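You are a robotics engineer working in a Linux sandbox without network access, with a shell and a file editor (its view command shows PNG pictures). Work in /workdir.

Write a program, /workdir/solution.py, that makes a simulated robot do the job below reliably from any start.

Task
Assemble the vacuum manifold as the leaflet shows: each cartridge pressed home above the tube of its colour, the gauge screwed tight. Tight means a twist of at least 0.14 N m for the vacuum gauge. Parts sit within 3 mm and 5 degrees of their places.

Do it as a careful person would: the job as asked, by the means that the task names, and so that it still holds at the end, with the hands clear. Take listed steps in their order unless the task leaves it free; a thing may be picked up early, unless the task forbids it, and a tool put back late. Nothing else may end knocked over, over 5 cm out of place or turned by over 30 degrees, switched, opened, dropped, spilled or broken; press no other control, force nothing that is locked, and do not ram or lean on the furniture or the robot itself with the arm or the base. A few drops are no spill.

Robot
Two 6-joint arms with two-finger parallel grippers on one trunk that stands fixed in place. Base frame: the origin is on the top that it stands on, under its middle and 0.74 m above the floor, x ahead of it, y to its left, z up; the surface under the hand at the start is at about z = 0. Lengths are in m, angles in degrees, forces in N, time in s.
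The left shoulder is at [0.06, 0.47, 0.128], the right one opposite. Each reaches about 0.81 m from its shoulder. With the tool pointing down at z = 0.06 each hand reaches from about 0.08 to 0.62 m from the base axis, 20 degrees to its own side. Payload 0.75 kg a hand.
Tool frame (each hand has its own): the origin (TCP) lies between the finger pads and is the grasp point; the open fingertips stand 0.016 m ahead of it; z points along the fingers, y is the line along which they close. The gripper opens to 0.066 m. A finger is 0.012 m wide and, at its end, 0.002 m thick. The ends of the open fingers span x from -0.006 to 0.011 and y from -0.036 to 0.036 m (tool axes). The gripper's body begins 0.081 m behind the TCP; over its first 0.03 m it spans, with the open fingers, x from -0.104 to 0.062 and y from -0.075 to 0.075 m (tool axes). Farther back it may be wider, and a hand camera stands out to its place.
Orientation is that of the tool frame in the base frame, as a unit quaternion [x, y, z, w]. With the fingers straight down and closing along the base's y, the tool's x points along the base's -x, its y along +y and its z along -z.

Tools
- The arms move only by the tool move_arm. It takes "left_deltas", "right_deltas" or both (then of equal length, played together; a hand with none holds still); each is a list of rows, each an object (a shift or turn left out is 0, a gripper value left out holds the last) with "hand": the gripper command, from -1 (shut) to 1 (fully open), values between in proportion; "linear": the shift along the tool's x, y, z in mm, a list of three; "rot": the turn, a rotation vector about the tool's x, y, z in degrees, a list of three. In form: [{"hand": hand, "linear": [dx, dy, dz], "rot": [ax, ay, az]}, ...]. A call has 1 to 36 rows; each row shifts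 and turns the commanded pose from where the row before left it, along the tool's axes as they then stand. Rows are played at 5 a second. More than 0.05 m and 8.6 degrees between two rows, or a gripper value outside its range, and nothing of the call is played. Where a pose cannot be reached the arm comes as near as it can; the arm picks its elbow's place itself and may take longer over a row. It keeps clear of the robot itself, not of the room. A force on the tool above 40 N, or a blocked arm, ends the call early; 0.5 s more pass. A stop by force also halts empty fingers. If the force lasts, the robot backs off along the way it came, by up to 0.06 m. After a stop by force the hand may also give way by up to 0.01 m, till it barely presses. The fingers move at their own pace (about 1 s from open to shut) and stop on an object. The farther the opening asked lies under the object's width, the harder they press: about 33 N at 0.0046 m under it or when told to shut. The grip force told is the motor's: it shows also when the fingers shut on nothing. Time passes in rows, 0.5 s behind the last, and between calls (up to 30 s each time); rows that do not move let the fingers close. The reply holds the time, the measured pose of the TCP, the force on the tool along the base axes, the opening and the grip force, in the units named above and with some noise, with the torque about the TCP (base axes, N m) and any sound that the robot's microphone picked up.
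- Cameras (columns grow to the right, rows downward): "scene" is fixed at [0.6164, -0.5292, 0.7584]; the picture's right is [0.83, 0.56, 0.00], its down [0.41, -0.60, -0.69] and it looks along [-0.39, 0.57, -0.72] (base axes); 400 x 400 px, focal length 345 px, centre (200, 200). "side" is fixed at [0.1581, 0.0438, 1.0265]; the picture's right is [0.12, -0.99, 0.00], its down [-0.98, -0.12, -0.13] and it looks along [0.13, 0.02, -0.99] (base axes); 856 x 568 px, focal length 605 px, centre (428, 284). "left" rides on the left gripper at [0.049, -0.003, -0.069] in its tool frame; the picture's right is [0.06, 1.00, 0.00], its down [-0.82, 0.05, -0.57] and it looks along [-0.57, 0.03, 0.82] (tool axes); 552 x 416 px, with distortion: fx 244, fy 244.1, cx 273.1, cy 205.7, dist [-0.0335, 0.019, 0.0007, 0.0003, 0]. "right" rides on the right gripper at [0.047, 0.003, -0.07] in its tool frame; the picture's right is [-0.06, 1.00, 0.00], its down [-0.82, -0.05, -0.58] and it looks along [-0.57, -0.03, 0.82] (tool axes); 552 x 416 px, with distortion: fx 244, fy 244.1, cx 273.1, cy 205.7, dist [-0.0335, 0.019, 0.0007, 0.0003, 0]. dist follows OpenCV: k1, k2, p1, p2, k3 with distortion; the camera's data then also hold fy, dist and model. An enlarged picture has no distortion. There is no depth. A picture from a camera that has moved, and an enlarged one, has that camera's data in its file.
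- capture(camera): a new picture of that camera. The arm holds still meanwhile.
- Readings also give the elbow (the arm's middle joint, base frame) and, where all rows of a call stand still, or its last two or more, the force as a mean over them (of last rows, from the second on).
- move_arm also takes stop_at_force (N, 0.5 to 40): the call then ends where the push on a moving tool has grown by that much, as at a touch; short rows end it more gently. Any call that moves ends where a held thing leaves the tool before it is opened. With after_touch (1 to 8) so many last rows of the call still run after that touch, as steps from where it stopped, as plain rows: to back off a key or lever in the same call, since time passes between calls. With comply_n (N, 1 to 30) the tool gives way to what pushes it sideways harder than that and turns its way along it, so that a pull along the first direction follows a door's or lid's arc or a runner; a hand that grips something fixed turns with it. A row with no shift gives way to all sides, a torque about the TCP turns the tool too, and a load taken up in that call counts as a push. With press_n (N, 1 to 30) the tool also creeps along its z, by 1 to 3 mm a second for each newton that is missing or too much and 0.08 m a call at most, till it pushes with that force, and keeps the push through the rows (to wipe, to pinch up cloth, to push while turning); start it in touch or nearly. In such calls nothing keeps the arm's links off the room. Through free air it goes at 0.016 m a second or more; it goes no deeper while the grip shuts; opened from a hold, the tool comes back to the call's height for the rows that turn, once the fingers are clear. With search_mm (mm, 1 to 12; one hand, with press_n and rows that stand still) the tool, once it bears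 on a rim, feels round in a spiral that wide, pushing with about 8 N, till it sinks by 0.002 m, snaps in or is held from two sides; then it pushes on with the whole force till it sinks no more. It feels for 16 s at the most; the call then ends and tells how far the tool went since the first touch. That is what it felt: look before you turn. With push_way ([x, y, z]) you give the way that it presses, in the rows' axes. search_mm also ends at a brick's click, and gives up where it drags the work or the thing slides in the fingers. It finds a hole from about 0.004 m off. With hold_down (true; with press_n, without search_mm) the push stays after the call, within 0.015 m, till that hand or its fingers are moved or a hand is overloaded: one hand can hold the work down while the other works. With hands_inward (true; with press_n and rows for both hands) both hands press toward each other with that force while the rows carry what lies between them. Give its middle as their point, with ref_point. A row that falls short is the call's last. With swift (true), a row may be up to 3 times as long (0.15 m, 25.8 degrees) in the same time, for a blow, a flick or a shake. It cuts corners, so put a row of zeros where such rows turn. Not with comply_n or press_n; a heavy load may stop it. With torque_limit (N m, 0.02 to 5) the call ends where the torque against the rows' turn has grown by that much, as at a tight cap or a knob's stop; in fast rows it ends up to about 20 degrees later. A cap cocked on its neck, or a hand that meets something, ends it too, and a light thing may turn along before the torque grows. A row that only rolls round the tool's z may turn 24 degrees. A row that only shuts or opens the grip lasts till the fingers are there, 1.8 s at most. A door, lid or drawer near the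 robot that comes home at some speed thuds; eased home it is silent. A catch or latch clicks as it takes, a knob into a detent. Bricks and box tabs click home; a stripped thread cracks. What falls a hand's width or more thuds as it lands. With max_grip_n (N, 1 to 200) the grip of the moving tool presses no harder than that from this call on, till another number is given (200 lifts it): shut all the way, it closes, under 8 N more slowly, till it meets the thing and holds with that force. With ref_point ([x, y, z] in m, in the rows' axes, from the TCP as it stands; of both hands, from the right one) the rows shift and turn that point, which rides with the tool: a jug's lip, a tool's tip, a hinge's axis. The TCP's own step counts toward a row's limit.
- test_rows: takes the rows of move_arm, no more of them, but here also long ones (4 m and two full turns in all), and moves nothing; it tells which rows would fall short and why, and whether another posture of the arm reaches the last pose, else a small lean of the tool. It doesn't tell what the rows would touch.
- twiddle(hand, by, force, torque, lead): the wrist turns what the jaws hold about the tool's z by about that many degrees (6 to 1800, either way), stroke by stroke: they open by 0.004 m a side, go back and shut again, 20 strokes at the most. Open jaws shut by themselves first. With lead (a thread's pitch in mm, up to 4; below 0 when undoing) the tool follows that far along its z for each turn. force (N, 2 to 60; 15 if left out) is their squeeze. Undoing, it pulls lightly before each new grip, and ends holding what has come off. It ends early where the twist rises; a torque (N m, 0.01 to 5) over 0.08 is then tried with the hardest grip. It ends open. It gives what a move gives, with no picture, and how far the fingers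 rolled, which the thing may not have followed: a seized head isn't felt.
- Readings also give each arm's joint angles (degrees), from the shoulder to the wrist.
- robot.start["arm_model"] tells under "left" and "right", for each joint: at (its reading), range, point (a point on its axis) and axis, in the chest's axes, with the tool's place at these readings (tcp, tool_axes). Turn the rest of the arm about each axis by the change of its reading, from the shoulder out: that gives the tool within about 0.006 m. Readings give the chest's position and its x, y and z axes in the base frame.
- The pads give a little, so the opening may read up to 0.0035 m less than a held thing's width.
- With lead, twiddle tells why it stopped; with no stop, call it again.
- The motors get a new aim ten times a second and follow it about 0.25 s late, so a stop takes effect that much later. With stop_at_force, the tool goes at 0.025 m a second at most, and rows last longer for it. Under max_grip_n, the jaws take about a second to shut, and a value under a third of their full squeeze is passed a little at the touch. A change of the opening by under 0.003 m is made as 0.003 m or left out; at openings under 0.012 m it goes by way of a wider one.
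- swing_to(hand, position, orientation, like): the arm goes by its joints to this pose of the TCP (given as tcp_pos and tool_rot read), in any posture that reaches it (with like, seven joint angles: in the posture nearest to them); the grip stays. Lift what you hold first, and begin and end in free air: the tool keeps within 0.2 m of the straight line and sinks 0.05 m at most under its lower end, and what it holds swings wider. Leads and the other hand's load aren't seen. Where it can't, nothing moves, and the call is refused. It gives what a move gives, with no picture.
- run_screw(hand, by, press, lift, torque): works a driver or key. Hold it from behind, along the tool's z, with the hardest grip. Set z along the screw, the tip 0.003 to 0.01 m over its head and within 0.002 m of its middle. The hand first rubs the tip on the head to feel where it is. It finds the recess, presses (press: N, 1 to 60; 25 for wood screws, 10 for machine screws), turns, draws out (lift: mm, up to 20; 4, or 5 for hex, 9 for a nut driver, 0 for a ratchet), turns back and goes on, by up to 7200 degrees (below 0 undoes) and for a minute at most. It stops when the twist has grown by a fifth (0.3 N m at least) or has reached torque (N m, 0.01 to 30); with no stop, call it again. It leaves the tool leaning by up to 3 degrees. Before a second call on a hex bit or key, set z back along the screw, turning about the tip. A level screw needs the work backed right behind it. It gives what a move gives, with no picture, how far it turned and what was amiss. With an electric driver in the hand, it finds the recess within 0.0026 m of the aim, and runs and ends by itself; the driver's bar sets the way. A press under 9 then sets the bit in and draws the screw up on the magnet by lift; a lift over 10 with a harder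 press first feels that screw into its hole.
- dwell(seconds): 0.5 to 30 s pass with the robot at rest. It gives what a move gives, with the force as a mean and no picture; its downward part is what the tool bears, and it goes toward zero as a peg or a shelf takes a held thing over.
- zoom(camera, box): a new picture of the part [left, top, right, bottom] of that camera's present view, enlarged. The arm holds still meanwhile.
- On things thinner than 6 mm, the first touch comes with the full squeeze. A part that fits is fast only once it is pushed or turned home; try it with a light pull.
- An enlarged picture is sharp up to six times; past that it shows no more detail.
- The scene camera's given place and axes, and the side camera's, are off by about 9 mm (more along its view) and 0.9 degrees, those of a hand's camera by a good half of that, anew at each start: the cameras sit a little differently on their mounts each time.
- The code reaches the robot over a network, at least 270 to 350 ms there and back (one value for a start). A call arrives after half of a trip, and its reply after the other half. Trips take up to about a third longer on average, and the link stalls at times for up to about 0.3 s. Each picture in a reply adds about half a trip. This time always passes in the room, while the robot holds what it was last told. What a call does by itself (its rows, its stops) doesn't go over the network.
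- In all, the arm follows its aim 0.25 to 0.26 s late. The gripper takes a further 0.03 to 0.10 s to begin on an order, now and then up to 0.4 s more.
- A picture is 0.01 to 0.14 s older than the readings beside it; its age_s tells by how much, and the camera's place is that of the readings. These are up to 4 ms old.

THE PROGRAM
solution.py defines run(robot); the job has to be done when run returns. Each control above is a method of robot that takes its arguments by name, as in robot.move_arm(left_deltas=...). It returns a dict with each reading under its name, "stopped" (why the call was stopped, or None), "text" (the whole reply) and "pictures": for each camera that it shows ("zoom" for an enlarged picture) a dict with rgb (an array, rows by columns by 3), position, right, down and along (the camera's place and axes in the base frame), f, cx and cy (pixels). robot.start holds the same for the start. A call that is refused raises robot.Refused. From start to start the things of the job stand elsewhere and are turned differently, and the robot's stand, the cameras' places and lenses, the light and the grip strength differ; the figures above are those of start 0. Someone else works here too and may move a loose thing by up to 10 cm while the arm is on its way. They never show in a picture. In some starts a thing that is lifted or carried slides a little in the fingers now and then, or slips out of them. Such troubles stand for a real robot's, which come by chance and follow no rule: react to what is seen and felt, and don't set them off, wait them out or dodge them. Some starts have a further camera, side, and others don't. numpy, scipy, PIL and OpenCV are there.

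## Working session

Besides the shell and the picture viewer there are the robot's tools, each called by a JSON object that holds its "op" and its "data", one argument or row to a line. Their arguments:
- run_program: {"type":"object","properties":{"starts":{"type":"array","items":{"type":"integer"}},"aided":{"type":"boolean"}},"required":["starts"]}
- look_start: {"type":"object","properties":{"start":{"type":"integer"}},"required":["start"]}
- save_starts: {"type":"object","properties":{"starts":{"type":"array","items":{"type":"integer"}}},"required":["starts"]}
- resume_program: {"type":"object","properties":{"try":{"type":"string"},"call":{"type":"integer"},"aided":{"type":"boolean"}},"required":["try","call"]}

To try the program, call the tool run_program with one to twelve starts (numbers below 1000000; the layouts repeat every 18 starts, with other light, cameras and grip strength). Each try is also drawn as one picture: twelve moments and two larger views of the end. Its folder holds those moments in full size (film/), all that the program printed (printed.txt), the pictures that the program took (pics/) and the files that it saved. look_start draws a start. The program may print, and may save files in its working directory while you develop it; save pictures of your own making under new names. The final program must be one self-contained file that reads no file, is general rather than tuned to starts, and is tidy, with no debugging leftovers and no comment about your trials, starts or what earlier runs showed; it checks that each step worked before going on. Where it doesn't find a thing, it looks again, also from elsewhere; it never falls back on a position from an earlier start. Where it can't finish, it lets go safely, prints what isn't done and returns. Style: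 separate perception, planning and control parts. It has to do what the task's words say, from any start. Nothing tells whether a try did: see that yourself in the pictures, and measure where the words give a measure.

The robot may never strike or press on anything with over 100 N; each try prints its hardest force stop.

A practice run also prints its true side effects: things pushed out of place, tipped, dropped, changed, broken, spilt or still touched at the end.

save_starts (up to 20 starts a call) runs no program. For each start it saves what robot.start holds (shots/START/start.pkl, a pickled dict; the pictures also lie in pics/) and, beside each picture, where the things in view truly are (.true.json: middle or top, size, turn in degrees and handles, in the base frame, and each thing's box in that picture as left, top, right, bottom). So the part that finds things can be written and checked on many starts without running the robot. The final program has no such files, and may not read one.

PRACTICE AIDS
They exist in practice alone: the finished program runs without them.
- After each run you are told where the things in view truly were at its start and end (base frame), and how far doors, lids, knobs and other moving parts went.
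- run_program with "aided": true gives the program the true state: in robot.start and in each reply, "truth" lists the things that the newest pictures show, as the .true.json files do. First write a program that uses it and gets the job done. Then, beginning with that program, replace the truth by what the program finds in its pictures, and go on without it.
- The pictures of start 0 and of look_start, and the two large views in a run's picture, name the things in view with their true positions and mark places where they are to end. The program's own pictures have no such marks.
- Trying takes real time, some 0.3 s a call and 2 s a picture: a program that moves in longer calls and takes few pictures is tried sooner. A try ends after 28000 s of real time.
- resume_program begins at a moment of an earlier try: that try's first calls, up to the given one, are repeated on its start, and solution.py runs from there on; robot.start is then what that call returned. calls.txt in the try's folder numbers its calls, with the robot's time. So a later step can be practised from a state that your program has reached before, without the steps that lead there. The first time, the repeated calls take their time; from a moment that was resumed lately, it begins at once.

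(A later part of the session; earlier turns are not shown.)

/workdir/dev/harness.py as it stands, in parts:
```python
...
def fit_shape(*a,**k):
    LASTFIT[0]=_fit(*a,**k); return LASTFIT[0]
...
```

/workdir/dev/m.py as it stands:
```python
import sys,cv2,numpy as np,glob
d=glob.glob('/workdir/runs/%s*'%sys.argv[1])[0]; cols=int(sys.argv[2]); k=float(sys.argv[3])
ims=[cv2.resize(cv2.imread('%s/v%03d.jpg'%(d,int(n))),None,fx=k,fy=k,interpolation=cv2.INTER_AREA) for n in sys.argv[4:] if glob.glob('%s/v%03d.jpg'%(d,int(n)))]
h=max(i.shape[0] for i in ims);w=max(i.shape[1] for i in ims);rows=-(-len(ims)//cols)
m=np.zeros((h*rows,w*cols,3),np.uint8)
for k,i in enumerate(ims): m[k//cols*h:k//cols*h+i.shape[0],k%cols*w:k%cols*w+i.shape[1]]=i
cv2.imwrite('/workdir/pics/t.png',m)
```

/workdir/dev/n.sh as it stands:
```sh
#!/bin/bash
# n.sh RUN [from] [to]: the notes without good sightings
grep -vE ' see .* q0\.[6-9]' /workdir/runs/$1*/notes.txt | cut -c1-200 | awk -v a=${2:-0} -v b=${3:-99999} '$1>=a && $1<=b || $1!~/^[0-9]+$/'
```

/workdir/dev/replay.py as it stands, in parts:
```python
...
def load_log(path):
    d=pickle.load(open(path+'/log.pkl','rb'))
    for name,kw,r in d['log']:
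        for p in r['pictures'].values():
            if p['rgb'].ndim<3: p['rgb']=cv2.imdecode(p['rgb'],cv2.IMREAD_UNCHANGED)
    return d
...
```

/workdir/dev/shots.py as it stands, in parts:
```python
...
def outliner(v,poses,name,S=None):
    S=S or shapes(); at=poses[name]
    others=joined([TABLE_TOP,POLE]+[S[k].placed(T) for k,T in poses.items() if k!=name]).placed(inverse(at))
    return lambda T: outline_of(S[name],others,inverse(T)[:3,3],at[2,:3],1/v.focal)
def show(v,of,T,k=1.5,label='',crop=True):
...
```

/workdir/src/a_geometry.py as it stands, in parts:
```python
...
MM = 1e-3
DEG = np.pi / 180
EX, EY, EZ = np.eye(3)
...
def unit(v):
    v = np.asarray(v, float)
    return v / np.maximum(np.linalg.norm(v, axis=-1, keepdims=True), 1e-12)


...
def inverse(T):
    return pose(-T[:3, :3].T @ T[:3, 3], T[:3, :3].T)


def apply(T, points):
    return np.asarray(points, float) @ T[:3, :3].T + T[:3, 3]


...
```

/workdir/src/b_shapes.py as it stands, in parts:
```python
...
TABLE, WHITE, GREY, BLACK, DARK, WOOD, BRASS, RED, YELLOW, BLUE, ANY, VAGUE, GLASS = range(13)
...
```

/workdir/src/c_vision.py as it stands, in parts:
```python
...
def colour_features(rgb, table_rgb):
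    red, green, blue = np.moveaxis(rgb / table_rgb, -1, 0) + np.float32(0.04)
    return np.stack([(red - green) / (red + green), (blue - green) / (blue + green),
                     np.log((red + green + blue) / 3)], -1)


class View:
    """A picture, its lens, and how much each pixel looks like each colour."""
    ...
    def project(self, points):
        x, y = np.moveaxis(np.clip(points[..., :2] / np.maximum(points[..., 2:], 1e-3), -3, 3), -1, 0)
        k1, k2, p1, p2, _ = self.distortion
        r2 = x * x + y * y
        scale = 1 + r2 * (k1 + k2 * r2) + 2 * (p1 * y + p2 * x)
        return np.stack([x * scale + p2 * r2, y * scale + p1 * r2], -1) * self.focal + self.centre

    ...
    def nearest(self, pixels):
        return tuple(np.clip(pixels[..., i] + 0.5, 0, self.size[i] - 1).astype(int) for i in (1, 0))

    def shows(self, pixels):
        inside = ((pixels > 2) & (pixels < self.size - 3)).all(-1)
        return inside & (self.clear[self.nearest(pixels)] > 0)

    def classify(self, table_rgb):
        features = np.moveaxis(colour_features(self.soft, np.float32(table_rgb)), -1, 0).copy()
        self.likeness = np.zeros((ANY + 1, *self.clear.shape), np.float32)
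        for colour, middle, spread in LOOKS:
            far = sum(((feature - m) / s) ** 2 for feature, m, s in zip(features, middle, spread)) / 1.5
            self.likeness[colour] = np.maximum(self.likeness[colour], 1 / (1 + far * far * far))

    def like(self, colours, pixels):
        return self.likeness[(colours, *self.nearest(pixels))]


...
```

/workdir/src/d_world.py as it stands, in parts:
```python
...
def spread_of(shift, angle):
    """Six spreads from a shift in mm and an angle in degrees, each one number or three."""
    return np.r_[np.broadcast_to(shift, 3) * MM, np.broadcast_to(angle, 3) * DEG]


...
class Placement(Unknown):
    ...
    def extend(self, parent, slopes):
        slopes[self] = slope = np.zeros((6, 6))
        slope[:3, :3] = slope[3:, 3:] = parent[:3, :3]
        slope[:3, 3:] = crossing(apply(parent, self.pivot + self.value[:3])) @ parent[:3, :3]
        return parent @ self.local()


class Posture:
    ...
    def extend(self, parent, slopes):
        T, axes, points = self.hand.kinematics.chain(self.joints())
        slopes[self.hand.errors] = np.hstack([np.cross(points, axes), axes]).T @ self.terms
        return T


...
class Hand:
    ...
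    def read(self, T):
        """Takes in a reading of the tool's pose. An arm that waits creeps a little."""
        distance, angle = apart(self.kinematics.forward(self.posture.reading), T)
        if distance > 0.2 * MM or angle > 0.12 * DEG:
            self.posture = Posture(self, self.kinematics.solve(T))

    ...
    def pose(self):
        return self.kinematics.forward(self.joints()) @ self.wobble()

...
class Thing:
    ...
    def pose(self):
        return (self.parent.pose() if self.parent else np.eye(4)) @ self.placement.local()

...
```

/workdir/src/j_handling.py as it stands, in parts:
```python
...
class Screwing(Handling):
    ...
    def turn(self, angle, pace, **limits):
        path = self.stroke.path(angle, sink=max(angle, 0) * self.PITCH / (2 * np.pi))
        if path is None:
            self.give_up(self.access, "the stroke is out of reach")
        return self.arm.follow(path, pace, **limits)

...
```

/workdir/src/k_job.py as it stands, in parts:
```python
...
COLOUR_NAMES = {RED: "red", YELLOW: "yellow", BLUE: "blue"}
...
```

```bash
cd /workdir && cat src/c_vision.py; dev/n.sh 026_start14 128 150
```

```text
# =============================================================================
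# Perception, part 1: finding a shape's pose in one picture
# =============================================================================

# How each colour looks in sun, light and shade: middle and spread of its redness, blueness and
# log brightness, all against the table's colour.
LOOKS = [
    (TABLE, (0.00, 0.00, 0.03), (0.030, 0.040, 0.35)), (TABLE, (0.05, -0.025, 0.38), (0.035, 0.045, 0.28)),
    (TABLE, (-0.03, -0.06, -0.35), (0.035, 0.080, 0.30)),
    (WHITE, (0.105, 0.075, 0.60), (0.04, 0.05, 0.35)), (WHITE, (0.15, 0.08, 0.85), (0.04, 0.07, 0.30)),
    (WHITE, (0.085, 0.03, 0.15), (0.035, 0.06, 0.35)),
    (GREY, (0.11, 0.075, 0.22), (0.035, 0.045, 0.40)), (GREY, (0.15, 0.05, 0.55), (0.035, 0.06, 0.35)),
    (GREY, (0.11, 0.03, -0.20), (0.035, 0.05, 0.30)),
    (BLACK, (0.06, 0.01, -0.78), (0.07, 0.10, 0.45)), (BLACK, (0.08, -0.25, -1.60), (0.18, 0.40, 0.60)),
    (DARK, (0.00, -0.20, -2.00), (0.50, 0.80, 1.00)),
    (WOOD, (0.215, -0.13, 0.18), (0.06, 0.11, 0.45)), (WOOD, (0.24, -0.40, -0.30), (0.08, 0.25, 0.40)),
    (BRASS, (0.16, -0.14, 0.25), (0.06, 0.13, 0.50)), (BRASS, (0.19, -0.50, -0.30), (0.10, 0.35, 0.60)),
    (RED, (0.55, -0.05, -0.10), (0.20, 0.20, 0.60)), (RED, (0.58, -0.50, -0.65), (0.22, 0.35, 0.60)),
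    (YELLOW, (0.18, -0.35, 0.25), (0.05, 0.22, 0.40)), (YELLOW, (0.22, -0.70, -0.10), (0.08, 0.28, 0.60)),
    (BLUE, (-0.15, 0.32, -0.10), (0.20, 0.12, 0.55)), (BLUE, (-0.35, 0.35, -0.70), (0.35, 0.15, 0.70))]


def colour_features(rgb, table_rgb):
    red, green, blue = np.moveaxis(rgb / table_rgb, -1, 0) + np.float32(0.04)
    return np.stack([(red - green) / (red + green), (blue - green) / (blue + green),
                     np.log((red + green + blue) / 3)], -1)


class View:
    """A picture, its lens, and how much each pixel looks like each colour."""

    def __init__(self, picture):
        self.rgb = picture["rgb"]
        self.size = np.array(self.rgb.shape[1::-1])
        self.focal = picture["f"]
        self.centre = np.array([picture["cx"], picture["cy"]]) - 0.5
        self.distortion = np.array(picture.get("dist", np.zeros(5)), float)
        self.soft = cv2.GaussianBlur(self.rgb.astype(np.float32), (0, 0), 0.7)
        self.tones = np.sqrt(self.soft / 255)
        self.clear = np.ones(self.rgb.shape[:2], np.uint8)
        self.likeness = None

    def project(self, points):
        x, y = np.moveaxis(np.clip(points[..., :2] / np.maximum(points[..., 2:], 1e-3), -3, 3), -1, 0)
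        k1, k2, p1, p2, _ = self.distortion
        r2 = x * x + y * y
        scale = 1 + r2 * (k1 + k2 * r2) + 2 * (p1 * y + p2 * x)
        return np.stack([x * scale + p2 * r2, y * scale + p1 * r2], -1) * self.focal + self.centre

    def rays(self, pixels):
        flat = cv2.undistortPoints(((pixels - self.centre) / self.focal)[None], np.eye(3), self.distortion)
        return np.column_stack([flat.reshape(-1, 2), np.ones(len(pixels))])

    def cover(self, corners):
        """Leaves out the pixels that a convex body hides."""
        corners = corners[corners[:, 2] > 0.004]
        if len(corners) > 2:
            cv2.fillConvexPoly(self.clear, cv2.convexHull(self.project(corners).round().astype(np.int32)), 0)

    def cover_spheres(self, balls):
        balls = balls[balls[:, 2] > 2 * balls[:, 3]]
        for (_, _, depth, radius), pixel in zip(balls, self.project(balls[:, :3])):
            cv2.circle(self.clear, pixel.astype(int).tolist(), int(self.focal * radius / depth) + 1, 0, -1)

    def nearest(self, pixels):
        return tuple(np.clip(pixels[..., i] + 0.5, 0, self.size[i] - 1).astype(int) for i in (1, 0))

    def shows(self, pixels):
        inside = ((pixels > 2) & (pixels < self.size - 3)).all(-1)
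        return inside & (self.clear[self.nearest(pixels)] > 0)

    def classify(self, table_rgb):
        features = np.moveaxis(colour_features(self.soft, np.float32(table_rgb)), -1, 0).copy()
        self.likeness = np.zeros((ANY + 1, *self.clear.shape), np.float32)
        for colour, middle, spread in LOOKS:
            far = sum(((feature - m) / s) ** 2 for feature, m, s in zip(features, middle, spread)) / 1.5
            self.likeness[colour] = np.maximum(self.likeness[colour], 1 / (1 + far * far * far))

    def like(self, colours, pixels):
        return self.likeness[(colours, *self.nearest(pixels))]


class Outline:
    """Points on a shape's visible edges, with the way across each edge and the colours on its two sides."""

    def __init__(self, points, across, behind, ahead):
        self.points, self.across, self.behind, self.ahead = points, across, behind, ahead

    def __len__(self):
        return len(self.points)

    def __getitem__(self, chosen):
        return Outline(self.points[chosen], self.across[chosen], self.behind[chosen], self.ahead[chosen])


def outline_of(shape, others, eye, up, pixel_angle):
    """The outline of a shape among other solids, all in the shape's frame. Steep flat faces are
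    lit too unevenly to be told by colour, so their edges count only beside a better face."""
    shape = shape[shape.colours != GLASS]
    scene = shape + others[others.colours != GLASS]
    distance = np.linalg.norm(shape.frames[0, :3, 3] - eye)
    spacing = max(5 * pixel_angle * distance, shape.halves.max() / 30, 1.5 * MM)
    points, tangents = shape.edges(eye, spacing)
    rays = points - eye
    ranges = np.linalg.norm(rays, axis=1)
    across = np.cross(rays, tangents) / ranges[:, None]
    seen = ((1 - scene.cast(eye, points)[0]) * ranges < 0.6 * MM) & (np.linalg.norm(across, axis=1) > 0.2)
    points, across, ranges = points[seen], unit(across[seen]), ranges[seen]
    colours, telling = [], np.zeros(len(points), bool)
    for side in (-1, 1):
        reach, index, normal = scene.cast(eye, points + side * across * (pixel_angle * ranges)[:, None])
        steep = normal.any(1) & (normal @ up < 0.3) & ~np.isin(scene.colours[index], (BLACK, VAGUE))
        colours.append(np.where(steep | np.isinf(reach), ANY, scene.colours[index]))
        telling |= (index < len(shape)) & (colours[-1] != ANY)
    return Outline(points, across, *colours)[telling & (colours[0] != colours[1]) & (np.maximum(*colours) < VAGUE)]


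def finger_outline(gap, eye):
    """The three edges that frame each fingertip, as the hand's own camera sees them."""
    def corner(back, i, j):
        xs, ys, z = finger_section(back * MM, gap)
        return np.array([xs[i], ys[j], z])

    pieces = [segment(corner(*a), corner(*b), spacing * MM) for a, b, spacing in (
        ((3, 1, 1), (33, 1, 1), 2.3), ((0, 1, 0), (0, 0, 0), 1.4), ((4, 0, 0), (40, 0, 0), 2.7))]
    sides = np.array([[1, 1, 1], [1, -1, 1]])
    points, tangents = (np.vstack([piece[k] * side for side in sides for piece in pieces]) for k in (0, 1))
    core = np.column_stack([0 * points[:, 0], np.sign(points[:, 1]) * (gap / 2 + 4 * MM), 0 * points[:, 0]])
    across = unit(np.cross(points - eye, tangents))
    across *= np.sign((across * (points - core)).sum(1, keepdims=True))
    return Outline(points, across, np.full(len(points), DARK), np.full(len(points), ANY))


def in_picture(view, outline, T):
    """The outline's pixels, the way across its edges there, and how a twist of the shape moves them that way."""
    P = apply(T, outline.points)
    pixels = view.project(P)
    plane = outline.across @ T[:3, :3].T
    lean = np.linalg.norm(plane[:, :2], axis=1, keepdims=True)
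    gain = view.focal / (np.maximum(P[:, 2:], 1e-3) * lean)
    return pixels, plane[:, :2] / lean, gain * np.hstack([outline.across, np.cross(outline.points, outline.across)])


def agreement(view, outline, pixels, across, width):
    """From -1 to 1 for each point: whether the colours change across it as they should."""
    behind, ahead = pixels - across * width, pixels + across * width
    change = (view.like(outline.behind, behind) - view.like(outline.behind, ahead)
              + view.like(outline.ahead, ahead) - view.like(outline.ahead, behind))
    return change / (1 + ((outline.behind != ANY) & (outline.ahead != ANY))) * view.shows(pixels)


def align_roughly(view, outline, T, covariance, rng):
    """The twist that best lays the outline on the picture's colours, by sampling ever more narrowly."""
    outline = outline[rng.permutation(len(outline))[:160]]
    _, across, moves = in_picture(view, outline, T)
    mean, weight = np.zeros(6), np.linalg.inv(covariance)
    covariance = covariance * 2.25
    widest = max(2.0, 3 * MM * view.focal / np.linalg.norm(T[:3, 3]))
    for _ in range(6):
        blur = np.sqrt(((moves @ covariance) * moves).sum(1).mean())
        twists = np.vstack([mean, rng.multivariate_normal(mean, covariance, 400, method="cholesky")])
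        moved = outline.points @ Rotation.from_rotvec(twists[:, 3:]).as_matrix().transpose(0, 2, 1)
        pixels = view.project(apply(T, moved + twists[:, None, :3]))
        score = agreement(view, outline, pixels, across, np.clip(blur, 1.5, widest)).mean(1)
        best = twists[np.argsort(0.002 * ((twists @ weight) * twists).sum(1) - score)[:25]]
        mean, covariance = best.mean(0), 0.85 * np.cov(best.T) + 0.15 * covariance
    return mean


def find_edges(view, outline, pixels, across, reach, leniency=0.15):
    """How far across from each pixel the fitting edge lies, and how sure that is (0 to 1).
    The leniency is what an edge still counts for with a wrong colour beside it."""
    steps = np.arange(-int(2 * reach) - 3, int(2 * reach) + 4) / 2
    track = pixels[:, None] + steps[:, None] * across[:, None]
    tones = cv2.remap(view.tones, track.astype(np.float32), None, cv2.INTER_CUBIC, borderMode=cv2.BORDER_REPLICATE)
    slope = np.linalg.norm(tones[:, 2:] - tones[:, :-2], axis=2)
    before, middle, after = slope[:, :-2], slope[:, 1:-1], slope[:, 2:]
    track, steps = track[:, 2:-2], steps[2:-2]
    score = np.minimum(middle / 0.03, 1) ** 2 * (middle >= before) * (middle > after) * view.shows(track)
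    rank = score * np.sqrt(middle) * np.exp(-0.7 * (steps / reach) ** 2)
    for colours, side in ((outline.behind, -1), (outline.ahead, 1)):
        like = [view.like(colours[:, None], track + side * width * across[:, None]) for width in (1.5, 3)]
        wrong = np.where(colours[:, None] == ANY, 0, 1 - np.maximum(*like))
        score, rank = score * (1 - (1 - leniency) * wrong), rank * (1 - 0.85 * wrong)
    chosen = np.arange(len(pixels)), rank.argmax(1)
    a, b, c = before[chosen], middle[chosen], after[chosen]
    return steps[chosen[1]] + 0.25 * np.clip((a - c) / (a - 2 * b + c - 1e-9), -2, 2), score[chosen]


class Fit:
    """A shape's pose in the camera's frame, with what the picture alone says about it. Its range is
    told by its apparent size; `ranging` is the twist that comes with each metre of error in that size."""

    def __init__(self, T, points, information, pull, quality):
        self.T, self.information, self.pull, self.quality, self.count = T, information, pull, quality, len(points)
        sight = points.mean(0) - inverse(T)[:3, 3]
        self.ranging = np.r_[sight / np.linalg.norm(np.cross(points - points.mean(0), unit(sight)), axis=1).mean(), 0, 0, 0]


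def fit_shape(view, outline_from, guess, covariance, rng, leniency=0.15):
    """Fits a pose to the picture's edges, starting from a guess with this covariance.
    outline_from(T) gives the outline at a pose. None if too little of the shape is in view."""
    def in_view(T):
        outline = outline_from(T)
        return outline[view.shows(view.project(apply(T, outline.points)))]

    outline = in_view(guess)
    if len(outline) < 16:
        return None
    T = guess @ step(align_roughly(view, outline, guess, covariance, rng))
    outline = in_view(T)
    if len(outline) < 16:
        return None
    grain = max(1.0, 0.3 * MM * view.focal / np.median(apply(T, outline.points)[:, 2]))
    prior = np.linalg.inv(covariance)
    for reach in (3.5, 2.5, 2.0, 2.0):
        pixels, across, moves = in_picture(view, outline, T)
        offsets, sureness = find_edges(view, outline, pixels, across, reach * grain, leniency)
        away, twist = twist_of(inverse(guess) @ T), np.zeros(6)
        for _ in range(3):
            misses = (offsets - moves @ twist) / grain
            weights = sureness / (1 + (misses / (0.35 * reach)) ** 2) * min(1, 40 / len(outline)) / (0.6 * grain) ** 2
            information, pull = (moves.T * weights) @ moves, (moves.T * weights) @ offsets
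            twist = np.linalg.solve(information + prior, pull - prior @ away)
        T = T @ step(twist)
    matched = sureness * np.exp(-(misses / 1.3) ** 2)
    weakest = eigvalsh((across.T * matched) @ across + np.eye(2), across.T @ across + np.eye(2))[0]
    quality = (matched.mean() + weakest) / 2
    return Fit(T, outline.points, information, pull - information @ twist, quality)


def scan(view, camera, shape, rest, middle, radius, yaws, keep=3):
    """Likely poses of a shape that lies on the table as in `rest`, anywhere within the radius of
    the middle and turned by any of the yaws. The shape's top edges are slid over flattened maps."""
    cell, shape = 3 * MM, shape.placed(rest)
    extent = shape.halves.max()
    outline = outline_of(shape, box(500, 500, (-30, 0), TABLE), np.array([0.01, 0.01, 5.0]), EZ, 1e-4)
    outline = outline[np.linspace(0, len(outline) - 1, 70).astype(int)]
    width = np.clip(extent / 20, 3 * MM, 8 * MM)
    margin = int((np.linalg.norm(outline.points[:, :2], axis=1).max() + width) / cell) + 2
    low, high = np.maximum(middle - radius, TABLE_AREA[0]), np.minimum(middle + radius, TABLE_AREA[1])
    count = np.maximum((high - low) / cell, 1).astype(int)
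    grid = low + cell * (np.stack(np.mgrid[:count[0] + 2 * margin, :count[1] + 2 * margin], -1) - margin)

    @functools.cache
    def pixels_at(level):
        points = np.dstack([grid, np.full(grid.shape[:2], level * 0.008)])
        pixels = view.project(apply(inverse(camera), points))
        return view.nearest(pixels), view.shows(pixels)

    @functools.cache
    def flattened(colour, level):
        where, shown = pixels_at(level)
        return np.where(shown, view.likeness[colour][where], np.float32(0.5))

    marks = [(point + side * way * width * unit(across * [1, 1, 0]), colour, way)
             for point, across, *colours in zip(outline.points, outline.across, outline.behind, outline.ahead)
             for side, colour in zip((-1, 1), colours) if colour not in (ANY, TABLE) for way in (1, -1)]
    spots = np.array([spot for spot, _, _ in marks])
    scores = np.zeros((len(yaws), *count), np.float32)
    for score, yaw in zip(scores, yaws):
        cells = np.round(spots @ rotation(EZ * yaw).T[:, :2] / cell).astype(int) + margin
        for (i, j), (spot, colour, way) in zip(cells, marks):
            patch = flattened(colour, round(spot[2] / 0.008))[i:i + count[0], j:j + count[1]]
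            (np.add if way > 0 else np.subtract)(score, patch, out=score)
    found = []
    for _ in range(keep):
        k, i, j = np.unravel_index(scores.argmax(), scores.shape)
        if scores[k, i, j] < 0.08 * len(marks):
            break
        found.append(flat_pose(*(low + cell * np.array([i, j])), yaws[k]) @ rest)
        near = int(0.6 * extent / cell) + 3
        scores[np.abs(wrap(yaws - yaws[k])) < 40 * DEG, max(i - near, 0):i + near, max(j - near, 0):j + near] = 0
    return found
129   l MISS red tube q0.37 n61
129   l MISS yellow tube q0.38 n43
130   r see rack q0.59 n162 moved [0.1 0.2 0.1] [-0.1 -0.   0. ]
130   r MISS yellow tube q0.40 n149
131   l MISS red tube q0.45 n134
131   l MISS yellow tube q0.37 n115
131   foot [-2.4 -1.  46.1] tilt [-0.1 -0. ] doubt 3.94 [0.308, -0.016, 0.101] z[0.064, 0.139] yaw-28.0 tilt0
131   WATCH
133   l MISS red tube q0.39 n62
133   l MISS yellow tube q0.32 n54
134   r see rack q0.59 n162 moved [-0.  -0.3 -0.1] [-0.1  0.   0. ]
134   r MISS yellow tube q0.49 n147
135   l see red tube q0.54 n141 moved [ 0.2 -0.3 -0.2] [-0.  -0.1  0. ]
135   l MISS yellow tube q0.34 n142
135   foot [-2.6 -0.8 46.8] tilt [-0.2 -0.1] doubt 3.94 [0.307, -0.016, 0.102] z[0.064, 0.139] yaw-28.0 tilt0
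135 TROUBLE the yellow tube does not show in the fingers
135 PUT yellow tube on stand t=274 h 0 open 30 cost 0.0
138   r MISS yellow tube q0.45 n131
139   choose yellow tube False  [0.194, -0.267, 0.089] z[0.051, 0.126] yaw-77.0 tilt0
141   slide 12: off [-0.3 -0.5 -0.2] 0.3° F [ 0.7 -0.5  3.8]
142   r MISS yellow tube q0.37 n149
142   foot [-1.1 -0.1 35.1] tilt [-0.2  0. ] doubt 3.94 [0.191, -0.267, 0.077] z[0.04, 0.115] yaw-77.0 tilt0
142   WATCH
144   l see blue tube q0.53 n72 moved [ 0.3 -1.5  0.4] [-1.5  0.1  0. ]
144   l MISS yellow tube q0.37 n40
145   r MISS yellow tube q0.35 n149
146   l see gauge q0.55 n170 moved [-0.3 -0.5  0.4] [ 0.2  0.1 -0. ]
146   l MISS yellow tube q0.36 n125
146   foot [-1.6 -0.7 34.2] tilt [-0.1  0. ] doubt 3.94 [0.191, -0.268, 0.076] z[0.039, 0.114] yaw-77.0 tilt0
146   WATCH
147   slide 60: off [-0.7  0.2 -7.4] 0.8° F [ 1.4 -2.1 -6.2]
150   r MISS yellow tube q0.32 n150
  File "solution.py", line 2254, in transfer
    Placing(self.scout, thing, site).run()
    ~~~~~~~~~~~~~~~~~~~~~~~~~~~~~~~~~~~~^^
  File "solution.py", line 2331, in f
    r=orig(self,*a,**k)
  File "solution.py", line 1958, in run
    self.insert()
    ~~~~~~~~~~~^^
  File "solution.py", line 2026, in insert
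    self.line_up(above, aim, views=min(len(misses) // 2 + bool(misses or self.site.snaps), 4))
    ~~~~~~~~~~~~^^^^^^^^^^^^^^^^^^^^^^^^^^^^^^^^^^^^^^^^^^^^^^^^^^^^^^^^^^^^^^^^^^^^^^^^^^^^^^
  File "solution.py", line 2049, in line_up
    raise Trouble(f"the {self.thing.name} does not show in the fingers")
<run_path>.Trouble: the yellow tube does not show in the fingers

During handling of the above exception, another exception occurred:

Traceback (most recent call last):
  File "solution.py", line 2435, in run
    else: _run(rec)
          ~~~~^^^^^
  File "solution.py", line 2296, in run
    job.assemble()
    ~~~~~~~~~~~~^^
  File "solution.py", line 2277, in assemble
    self.bring(thing)
    ~~~~~~~~~~^^^^^^^
  File "solution.py", line 2331, in f
    r=orig(self,*a,**k)
  File "solution.py", line 2238, in bring
    self.transfer(thing, site)
    ~~~~~~~~~~~~~^^^^^^^^^^^^^
  File "solution.py", line 2257, in transfer
    self.put_aside(thing)
    ~~~~~~~~~~~~~~^^^^^^^
  File "solution.py", line 2226, in put_aside
    return placing.run()
           ~~~~~~~~~~~^^
  File "solution.py", line 2331, in f
    r=orig(self,*a,**k)
  File "solution.py", line 1958, in run
    self.insert()
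    ~~~~~~~~~~~^^
  File "solution.py", line 2026, in insert
    self.line_up(above, aim, views=min(len(misses) // 2 + bool(misses or self.site.snaps), 4))
    ~~~~~~~~~~~~^^^^^^^^^^^^^^^^^^^^^^^^^^^^^^^^^^^^^^^^^^^^^^^^^^^^^^^^^^^^^^^^^^^^^^^^^^^^^^
  File "solution.py", line 2046, in line_up
    self.watch()
    ~~~~~~~~~~^^
  File "solution.py", line 2331, in f
    r=orig(self,*a,**k)
  File "solution.py", line 2007, in watch
    return self.scout.look(watcher, [*self.landmarks, self.thing]).seen
           ~~~~~~~~~~~~~~~^^^^^^^^^^^^^^^^^^^^^^^^^^^^^^^^^^^^^^^^
  File "solution.py", line 1760, in look
    shot = self.eyes.shoot(hand, close_on)
  File "solution.py", line 2331, in f
    r=orig(self,*a,**k)
  File "solution.py", line 976, in shoot
    hand.read(camera_pose(picture) @ inverse(hand.mount.T))
    ~~~~~~~~~^^^^^^^^^^^^^^^^^^^^^^^^^^^^^^^^^^^^^^^^^^^^^^
  File "solution.py", line 763, in read
    self.posture = Posture(self, self.kinematics.solve(T))
                   ~~~~~~~^^^^^^^^^^^^^^^^^^^^^^^^^^^^^^^^
  File "solution.py", line 713, in __init__
    self.hand, self.reading, self.terms = hand, reading, hand.error_terms(reading)
                                                         ~~~~~~~~~~~~~~~~^^^^^^^^^
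  File "solution.py", line 767, in error_terms
    return np.hstack([np.eye(6), np.diag(self.kinematics.gravity(reading))[:, 1:5]])
                                         ~~~~~~~~~~~~~~~~~~~~~~~^^^^^^^^^
  File "solution.py", line 150, in gravity
    T, axes, points = self.chain(q)
                      ~~~~~~~~~~^^^
  File "solution.py", line 131, in chain
    for axis, sign, angle in zip((EZ, EY, EY, EZ, EY, EZ), self.signs, q):
                             ~~~^^^^^^^^^^^^^^^^^^^^^^^^^^^^^^^^^^^^^^^^^
TypeError: 'NoneType' object is not iterable
```

```bash
cd /workdir && python3 dev/m.py 026_start14 2 0.55 134 135 142 146; cat dev/shots.py
```

```text
exec(open('/workdir/dev/replay.py').read())
class Still:
    def __init__(s,T): s.T=T
def logged(run,calls=None):
    """yields (n, view, camera pose, {name: pose}, seen names, hand name, gap, mount)"""
    d=load_log(glob.glob('/workdir/runs/%s*'%run)[0])
    for e in d['notes']:
        if e[0]=='shot' and (calls is None or e[1] in calls):
            _,n,hand,cam,poses,seen,rgb,gap,mount=e[:9]
            v=View(list(d['log'][n-1][2]['pictures'].values())[0]); v.classify(rgb)
            for hull in finger_hulls(gap,1.2*MM): v.cover(apply(inverse(mount),hull))
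            if len(e)>10: v.clear=np.unpackbits(e[10])[:v.clear.size].reshape(v.clear.shape)
            v.table_rgb=rgb
            yield n,v,cam,poses,seen,hand,gap,mount
def shapes():
    s={'tank':TANK,'rack':RACK,'lid':LID,'stand':STAND,'gauge':GAUGE,'leaflet':LEAFLET}
    for c,n in COLOUR_NAMES.items(): s[n+' tube']=tube_shape(c); s[n+' cartridge']=cartridge_shape(c)
    return s
def outliner(v,poses,name,S=None):
    S=S or shapes(); at=poses[name]
    others=joined([TABLE_TOP,POLE]+[S[k].placed(T) for k,T in poses.items() if k!=name]).placed(inverse(at))
    return lambda T: outline_of(S[name],others,inverse(T)[:3,3],at[2,:3],1/v.focal)
def show(v,of,T,k=1.5,label='',crop=True):
    o=of(T); o=o[v.shows(v.project(apply(T,o.points)))]
    im=cv2.resize(v.rgb,None,fx=k,fy=k,interpolation=cv2.INTER_CUBIC)
    if len(o):
        px,ac,mv=in_picture(v,o,T); grain=max(1.0,0.3*MM*v.focal/np.median(apply(T,o.points)[:,2]))
        off,sure=find_edges(v,o,px,ac,2*grain)[:2]; m=sure*np.exp(-(off/grain/1.3)**2)
        for p,s in zip(px,m): dots(im,p[None],(0,255,255) if s>.5 else (255,255,0) if s>.1 else (255,0,255),k,1.2)
        if crop:
            lo=np.maximum(px.min(0)*k-40,0).astype(int); hi=(px.max(0)*k+40).astype(int); im=im[lo[1]:hi[1],lo[0]:hi[0]].copy()
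    cv2.putText(im,label,(3,16),0,.5,(255,255,0),1)
    return im
exec(open('/workdir/dev/faces.py').read())
```

View /workdir/pics/t.png

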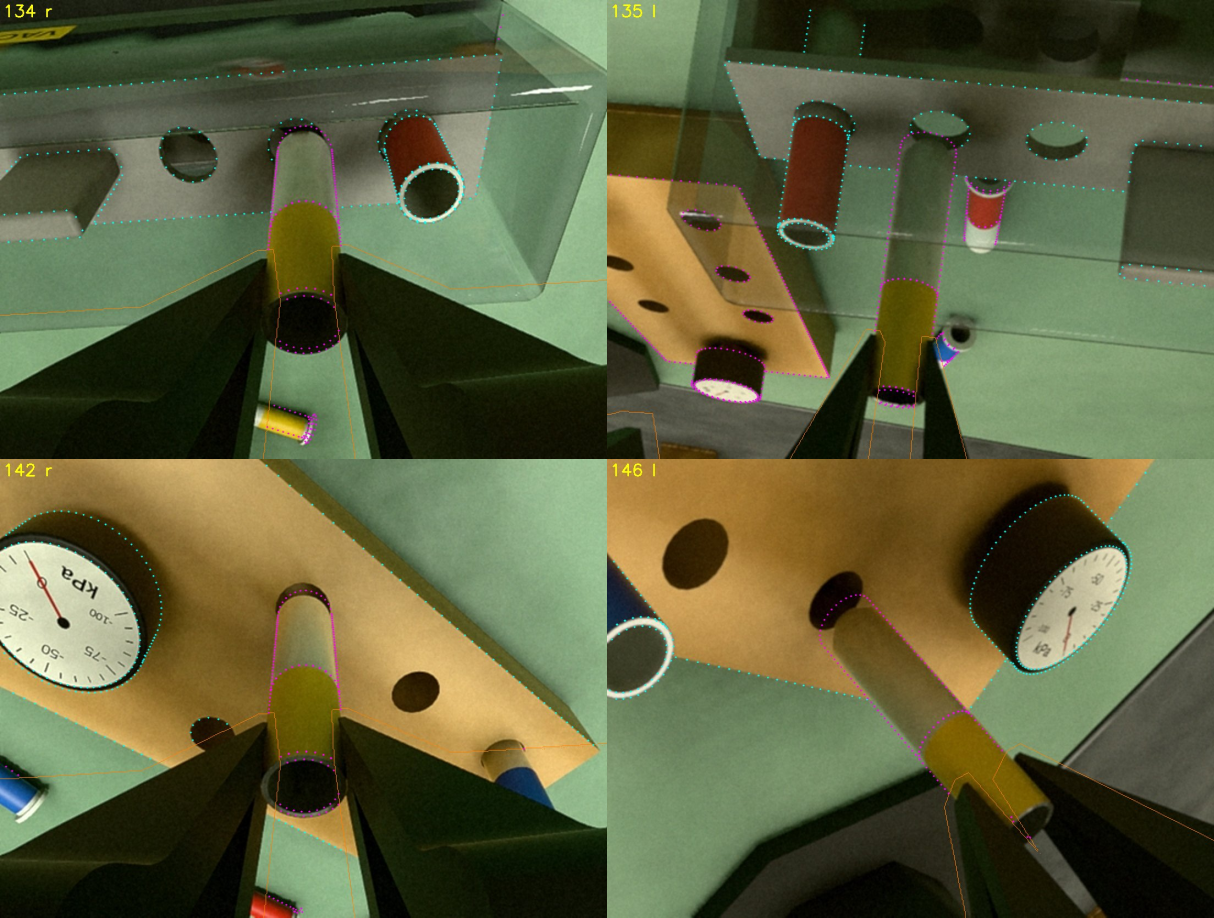

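```bash
cd /workdir && export OMP_NUM_THREADS=1 && cat > dev/held.py <<'E'
exec(open('/workdir/dev/shots.py').read())
import pickle
cases=[]
for run in ['026_start%d'%s for s in (1,2,7,8,9,10,11,12,13,14,15,16)]+['024_start%d'%s for s in (0,3,5,6)]:
    d=load_log([g for g in glob.glob('/workdir/runs/%s'%run)][0]); k=0
    for e in d['notes']:
        if e[0]!='shot' or len(e)<11: continue
        _,n,hand,cam,poses,seen,rgb,gap,mount=e[:9]
        for name,T in poses.items():
            if ('tube' in name and T[2,3]>0.04 or 'cartridge' in name and T[2,3]>0.03) and np.linalg.norm(T[:3,3]-cam[:3,3])<0.4:
                own=gap<0.02 and np.linalg.norm(apply(T,(0,0,0.06))-cam[:3,3])<0.125
                if 'tube' in name or own:
                    k+=1
                    if k%3==0 or run=='026_start14' and n<147: cases.append((run,n,name,own,name in seen,list(d['log'][n-1][2]['pictures'].values())[0],rgb,e[10],cam,poses))
for c in cases: c[5]['rgb']=cv2.imencode('.png',c[5]['rgb'])[1] if c[5]['rgb'].ndim==3 else c[5]['rgb']
pickle.dump(cases,open('/workdir/dev/held.pkl','wb')); print(len(cases),sum(c[3] for c in cases))
E
python3 dev/held.py; ls -la dev/held.pkl
```

```text
256 234
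-rw-r--r-- 1 agent agent 84775087 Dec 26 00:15 dev/held.pkl
```

```bash
cd /workdir && export OMP_NUM_THREADS=1 && cat > dev/held2.py <<'E'
exec(open('/workdir/dev/shots.py').read())
import pickle,sys
cases=pickle.load(open('/workdir/dev/held.pkl','rb'))
rng=np.random.default_rng(0); R={}; F=[]
for run,n,name,own,seen,pic,rgb,clear,cam,poses in cases:
    v=View(dict(pic,rgb=cv2.imdecode(pic['rgb'],1))); v.classify(rgb); v.clear=np.unpackbits(clear)[:v.clear.size].reshape(v.clear.shape)
    T=inverse(cam)@poses[name]; of=outliner(v,poses,name); cov=np.diag(spread_of((1.5,1.5,2),1.5)**2)
    f=fit_shape(v,of,T,cov,rng,leniency=0.6)
    if f is None: continue
    key=name.split()[1]+(' own' if own else ' side')
    R.setdefault(key,[[],[]])[0].append(f.quality)
    if f.quality<0.5: F.append('%s/%d %.2f'%(run[4:],n,f.quality))
    cx=unit(T[:3,:3].T@EX)
    for W in (pose((0,0,0.012)),pose((0,0,-0.012)),pose(EZ*.065)@turn(cx*18*DEG)@pose(-EZ*.065),pose(EZ*.065)@turn(-cx*18*DEG)@pose(-EZ*.065)):
        p2=dict(poses); p2[name]=poses[name]@W
        g=fit_shape(v,outliner(v,p2,name),T@W,cov,rng,leniency=0.6)
        if g and np.linalg.norm(g.T[:3,3]-f.T[:3,3])>4*MM: R[key][1].append(g.quality)
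for k,(a,b) in R.items(): print(k,len(a),'right',np.percentile(a,[0,5,10,25,50]).round(2),'wrong',len(b),np.percentile(b,[50,75,90,95,100]).round(2))
print(F)
E
python3 dev/held2.py
```

```text
tube own 95 right [0.42 0.44 0.46 0.55 0.6 ] wrong 312 [0.33 0.44 0.53 0.6  0.72]
cartridge own 134 right [0.38 0.5  0.53 0.63 0.75] wrong 419 [0.32 0.38 0.43 0.49 0.69]
tube side 22 right [0.31 0.32 0.34 0.38 0.44] wrong 87 [0.28 0.35 0.42 0.46 0.58]
['start2/77 0.45', 'start2/99 0.47', 'start2/109 0.42', 'start2/349 0.38', 'start7/78 0.48', 'start7/97 0.48', 'start7/105 0.36', 'start7/125 0.49', 'start8/309 0.44', 'start8/318 0.40', 'start10/99 0.44', 'start10/277 0.43', 'start10/287 0.41', 'start11/94 0.45', 'start13/78 0.41', 'start14/117 0.42', 'start14/119 0.50', 'start14/120 0.45', 'start14/121 0.46', 'start14/123 0.46', 'start14/125 0.38', 'start14/126 0.49', 'start14/127 0.35', 'start14/129 0.38', 'start14/130 0.47', 'start14/131 0.34', 'start14/133 0.32', 'start14/134 0.46', 'start14/135 0.31', 'start14/139 0.44', 'start14/140 0.42', 'start16/97 0.43', 'start0/87 0.42', 'start0/92 0.42', 'start0/334 0.49', 'start3/282 0.48', 'start5/127 0.49']
```

```bash
cd /workdir && export OMP_NUM_THREADS=1 && cat > dev/held3.py <<'E'
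exec(open('/workdir/dev/shots.py').read())
import pickle,sys
cases=pickle.load(open('/workdir/dev/held.pkl','rb'))
rng=np.random.default_rng(0); D={}; ims=[]
for i,(run,n,name,own,seen,pic,rgb,clear,cam,poses) in enumerate(cases):
    v=View(dict(pic,rgb=cv2.imdecode(pic['rgb'],1))); v.classify(rgb); v.clear=np.unpackbits(clear)[:v.clear.size].reshape(v.clear.shape)
    T=inverse(cam)@poses[name]; e=unit(inverse(T)[:3,3]*[1,1,0]); side=np.cross(e,EZ)
    for part,zs,col in (('white',(15,25,32),WHITE),(name.split()[0],(47,52),{v:k for k,v in COLOUR_NAMES.items()}[name.split()[0]])):
        P=np.array([(e*np.cos(a)+side*np.sin(a))*0.0078+EZ*z*MM for a in (-.9,0,.9) for z in zs])
        px=v.project(apply(T,P)); px=px[v.shows(px)]
        if len(px): D.setdefault(part,[]).extend(np.column_stack([colour_features(v.soft[v.nearest(px)],rgb),v.like(col,px)]))
    if (run[4:],n) in [('start2',109),('start2',349),('start7',105),('start8',318),('start10',287),('start13',78),('start14',130),('start14',135)]:
        of=outliner(v,poses,name); f=fit_shape(v,of,T,np.diag(spread_of((1.5,1.5,2),1.5)**2),rng,leniency=0.6)
        im=show(v,of,f.T,1.5,'%.2f'%f.quality); ims.append(cv2.resize(im,None,fx=420/max(im.shape),fy=420/max(im.shape)))
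np.set_printoptions(precision=2,suppress=True)
for k,a in D.items(): print(k,len(a)); print(np.percentile(a,[3,10,25,50,75,90,97],axis=0).T)
m=np.zeros((840,1280,3),np.uint8)
for k,im in enumerate(ims[:8]): im=im[:420,:320]; m[k//4*420:k//4*420+im.shape[0],k%4*320:k%4*320+im.shape[1]]=im
cv2.imwrite('/workdir/pics/t.png',m[:,:,::-1])
E
python3 dev/held3.py
```

```text
white 1943
[[ 0.02  0.05  0.07  0.09  0.11  0.14  0.18]
 [-0.19 -0.09 -0.04  0.01  0.03  0.05  0.07]
 [-0.87 -0.56 -0.28 -0.05  0.15  0.37  0.53]
 [ 0.    0.    0.03  0.61  0.97  1.    1.  ]]
red 401
[[ 0.31  0.42  0.48  0.55  0.62  0.68  0.72]
 [-0.62 -0.58 -0.54 -0.47 -0.35 -0.25 -0.17]
 [-1.45 -1.25 -1.07 -0.93 -0.75 -0.62 -0.51]
 [ 0.09  0.41  0.81  0.95  0.99  1.    1.  ]]
yellow 435
[[ 0.1   0.13  0.16  0.17  0.2   0.21  0.22]
 [-0.9  -0.88 -0.84 -0.78 -0.67 -0.44  0.09]
 [-0.97 -0.82 -0.71 -0.55 -0.36 -0.19  0.48]
 [ 0.01  0.12  0.31  0.61  0.9   0.97  0.99]]
blue 270
[[-0.66 -0.6  -0.51 -0.35 -0.16  0.03  0.16]
 [ 0.06  0.17  0.26  0.31  0.35  0.38  0.41]
 [-1.42 -1.28 -1.05 -0.88 -0.65 -0.45 -0.28]
 [ 0.02  0.13  0.52  0.93  0.99  1.    1.  ]]
```

View /workdir/pics/t.png

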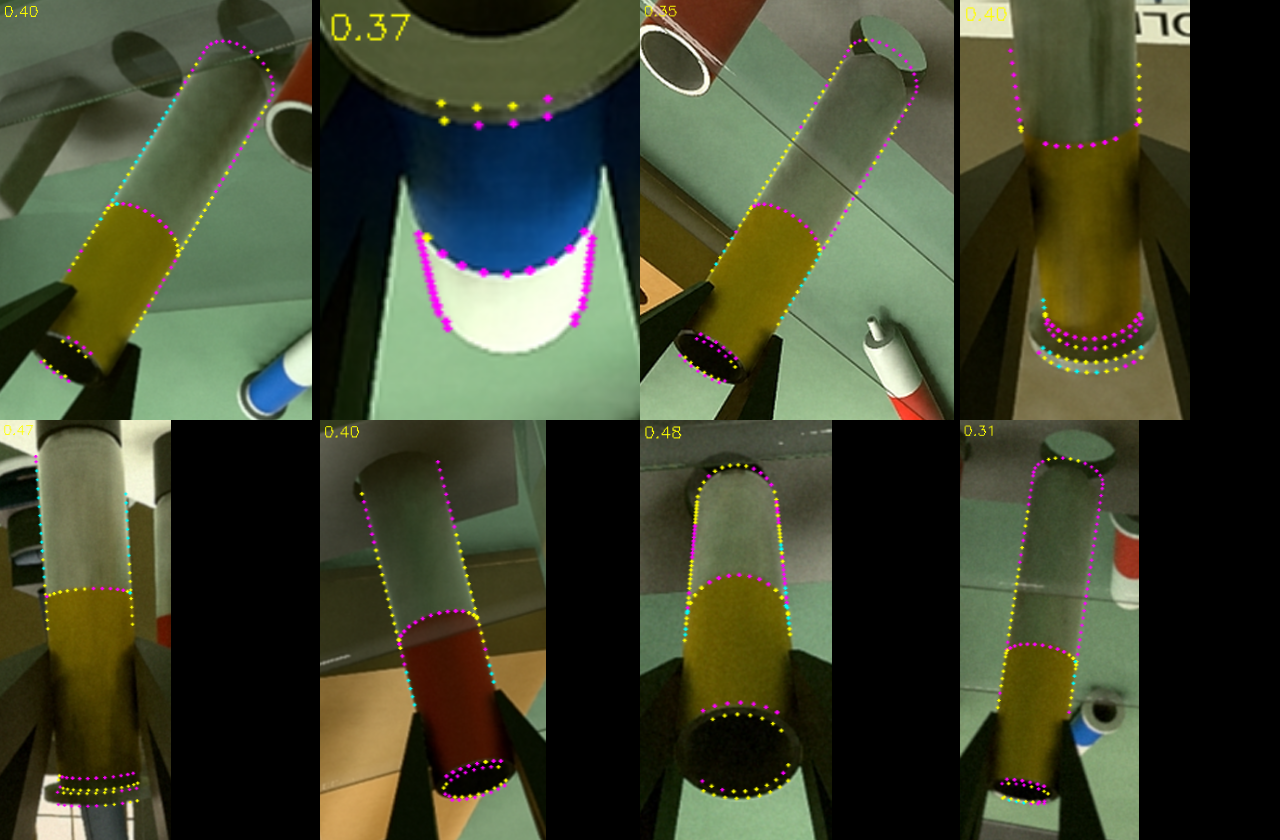

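```bash
cd /workdir && export OMP_NUM_THREADS=1 && cat > dev/held4.py <<'E'
exec(open('/workdir/dev/shots.py').read())
import pickle,sys
cases=pickle.load(open('/workdir/dev/held.pkl','rb'))
rng=np.random.default_rng(0); ims=[]
for i,(run,n,name,own,seen,pic,rgb,clear,cam,poses) in enumerate(cases):
    if own or pic['f']<600: continue
    v=View(dict(pic,rgb=cv2.imdecode(pic['rgb'],1))); v.classify(rgb); v.clear=np.unpackbits(clear)[:v.clear.size].reshape(v.clear.shape)
    T=inverse(cam)@poses[name]; of=outliner(v,poses,name); f=fit_shape(v,of,T,np.diag(spread_of((1.5,1.5,2),1.5)**2),rng,leniency=0.6); T=f.T
    eye=inverse(T)[:3,3]; e=unit(eye*[1,1,0]); side=np.cross(e,EZ)
    ys,zs=np.meshgrid(np.linspace(-12,12,144),np.linspace(22,-10,192))
    P=ys[...,None]*MM*side+zs[...,None]*MM*EZ
    im=cv2.remap(v.rgb,v.project(apply(T,P)).astype(np.float32),None,cv2.INTER_CUBIC); im=np.clip(im*(150/im.mean())*.8,0,255).astype(np.uint8)
    for z in (0,5,10): im[int((22-z)*6),:14]=255; im[int((22-z)*6),-14:]=255
    cv2.putText(im,'el%.0f'%(np.arctan2(eye[2],np.hypot(*eye[:2]))/DEG),(2,14),0,.5,(255,255,0)); ims.append(im)
ims=ims[:16]+[ims[0]*0]*(16-len(ims))
cv2.imwrite('/workdir/pics/t.png',np.vstack([np.hstack(ims[:8]),np.hstack(ims[8:])])[:,:,::-1])
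E
python3 dev/held4.py
```

```text
(no output)
```

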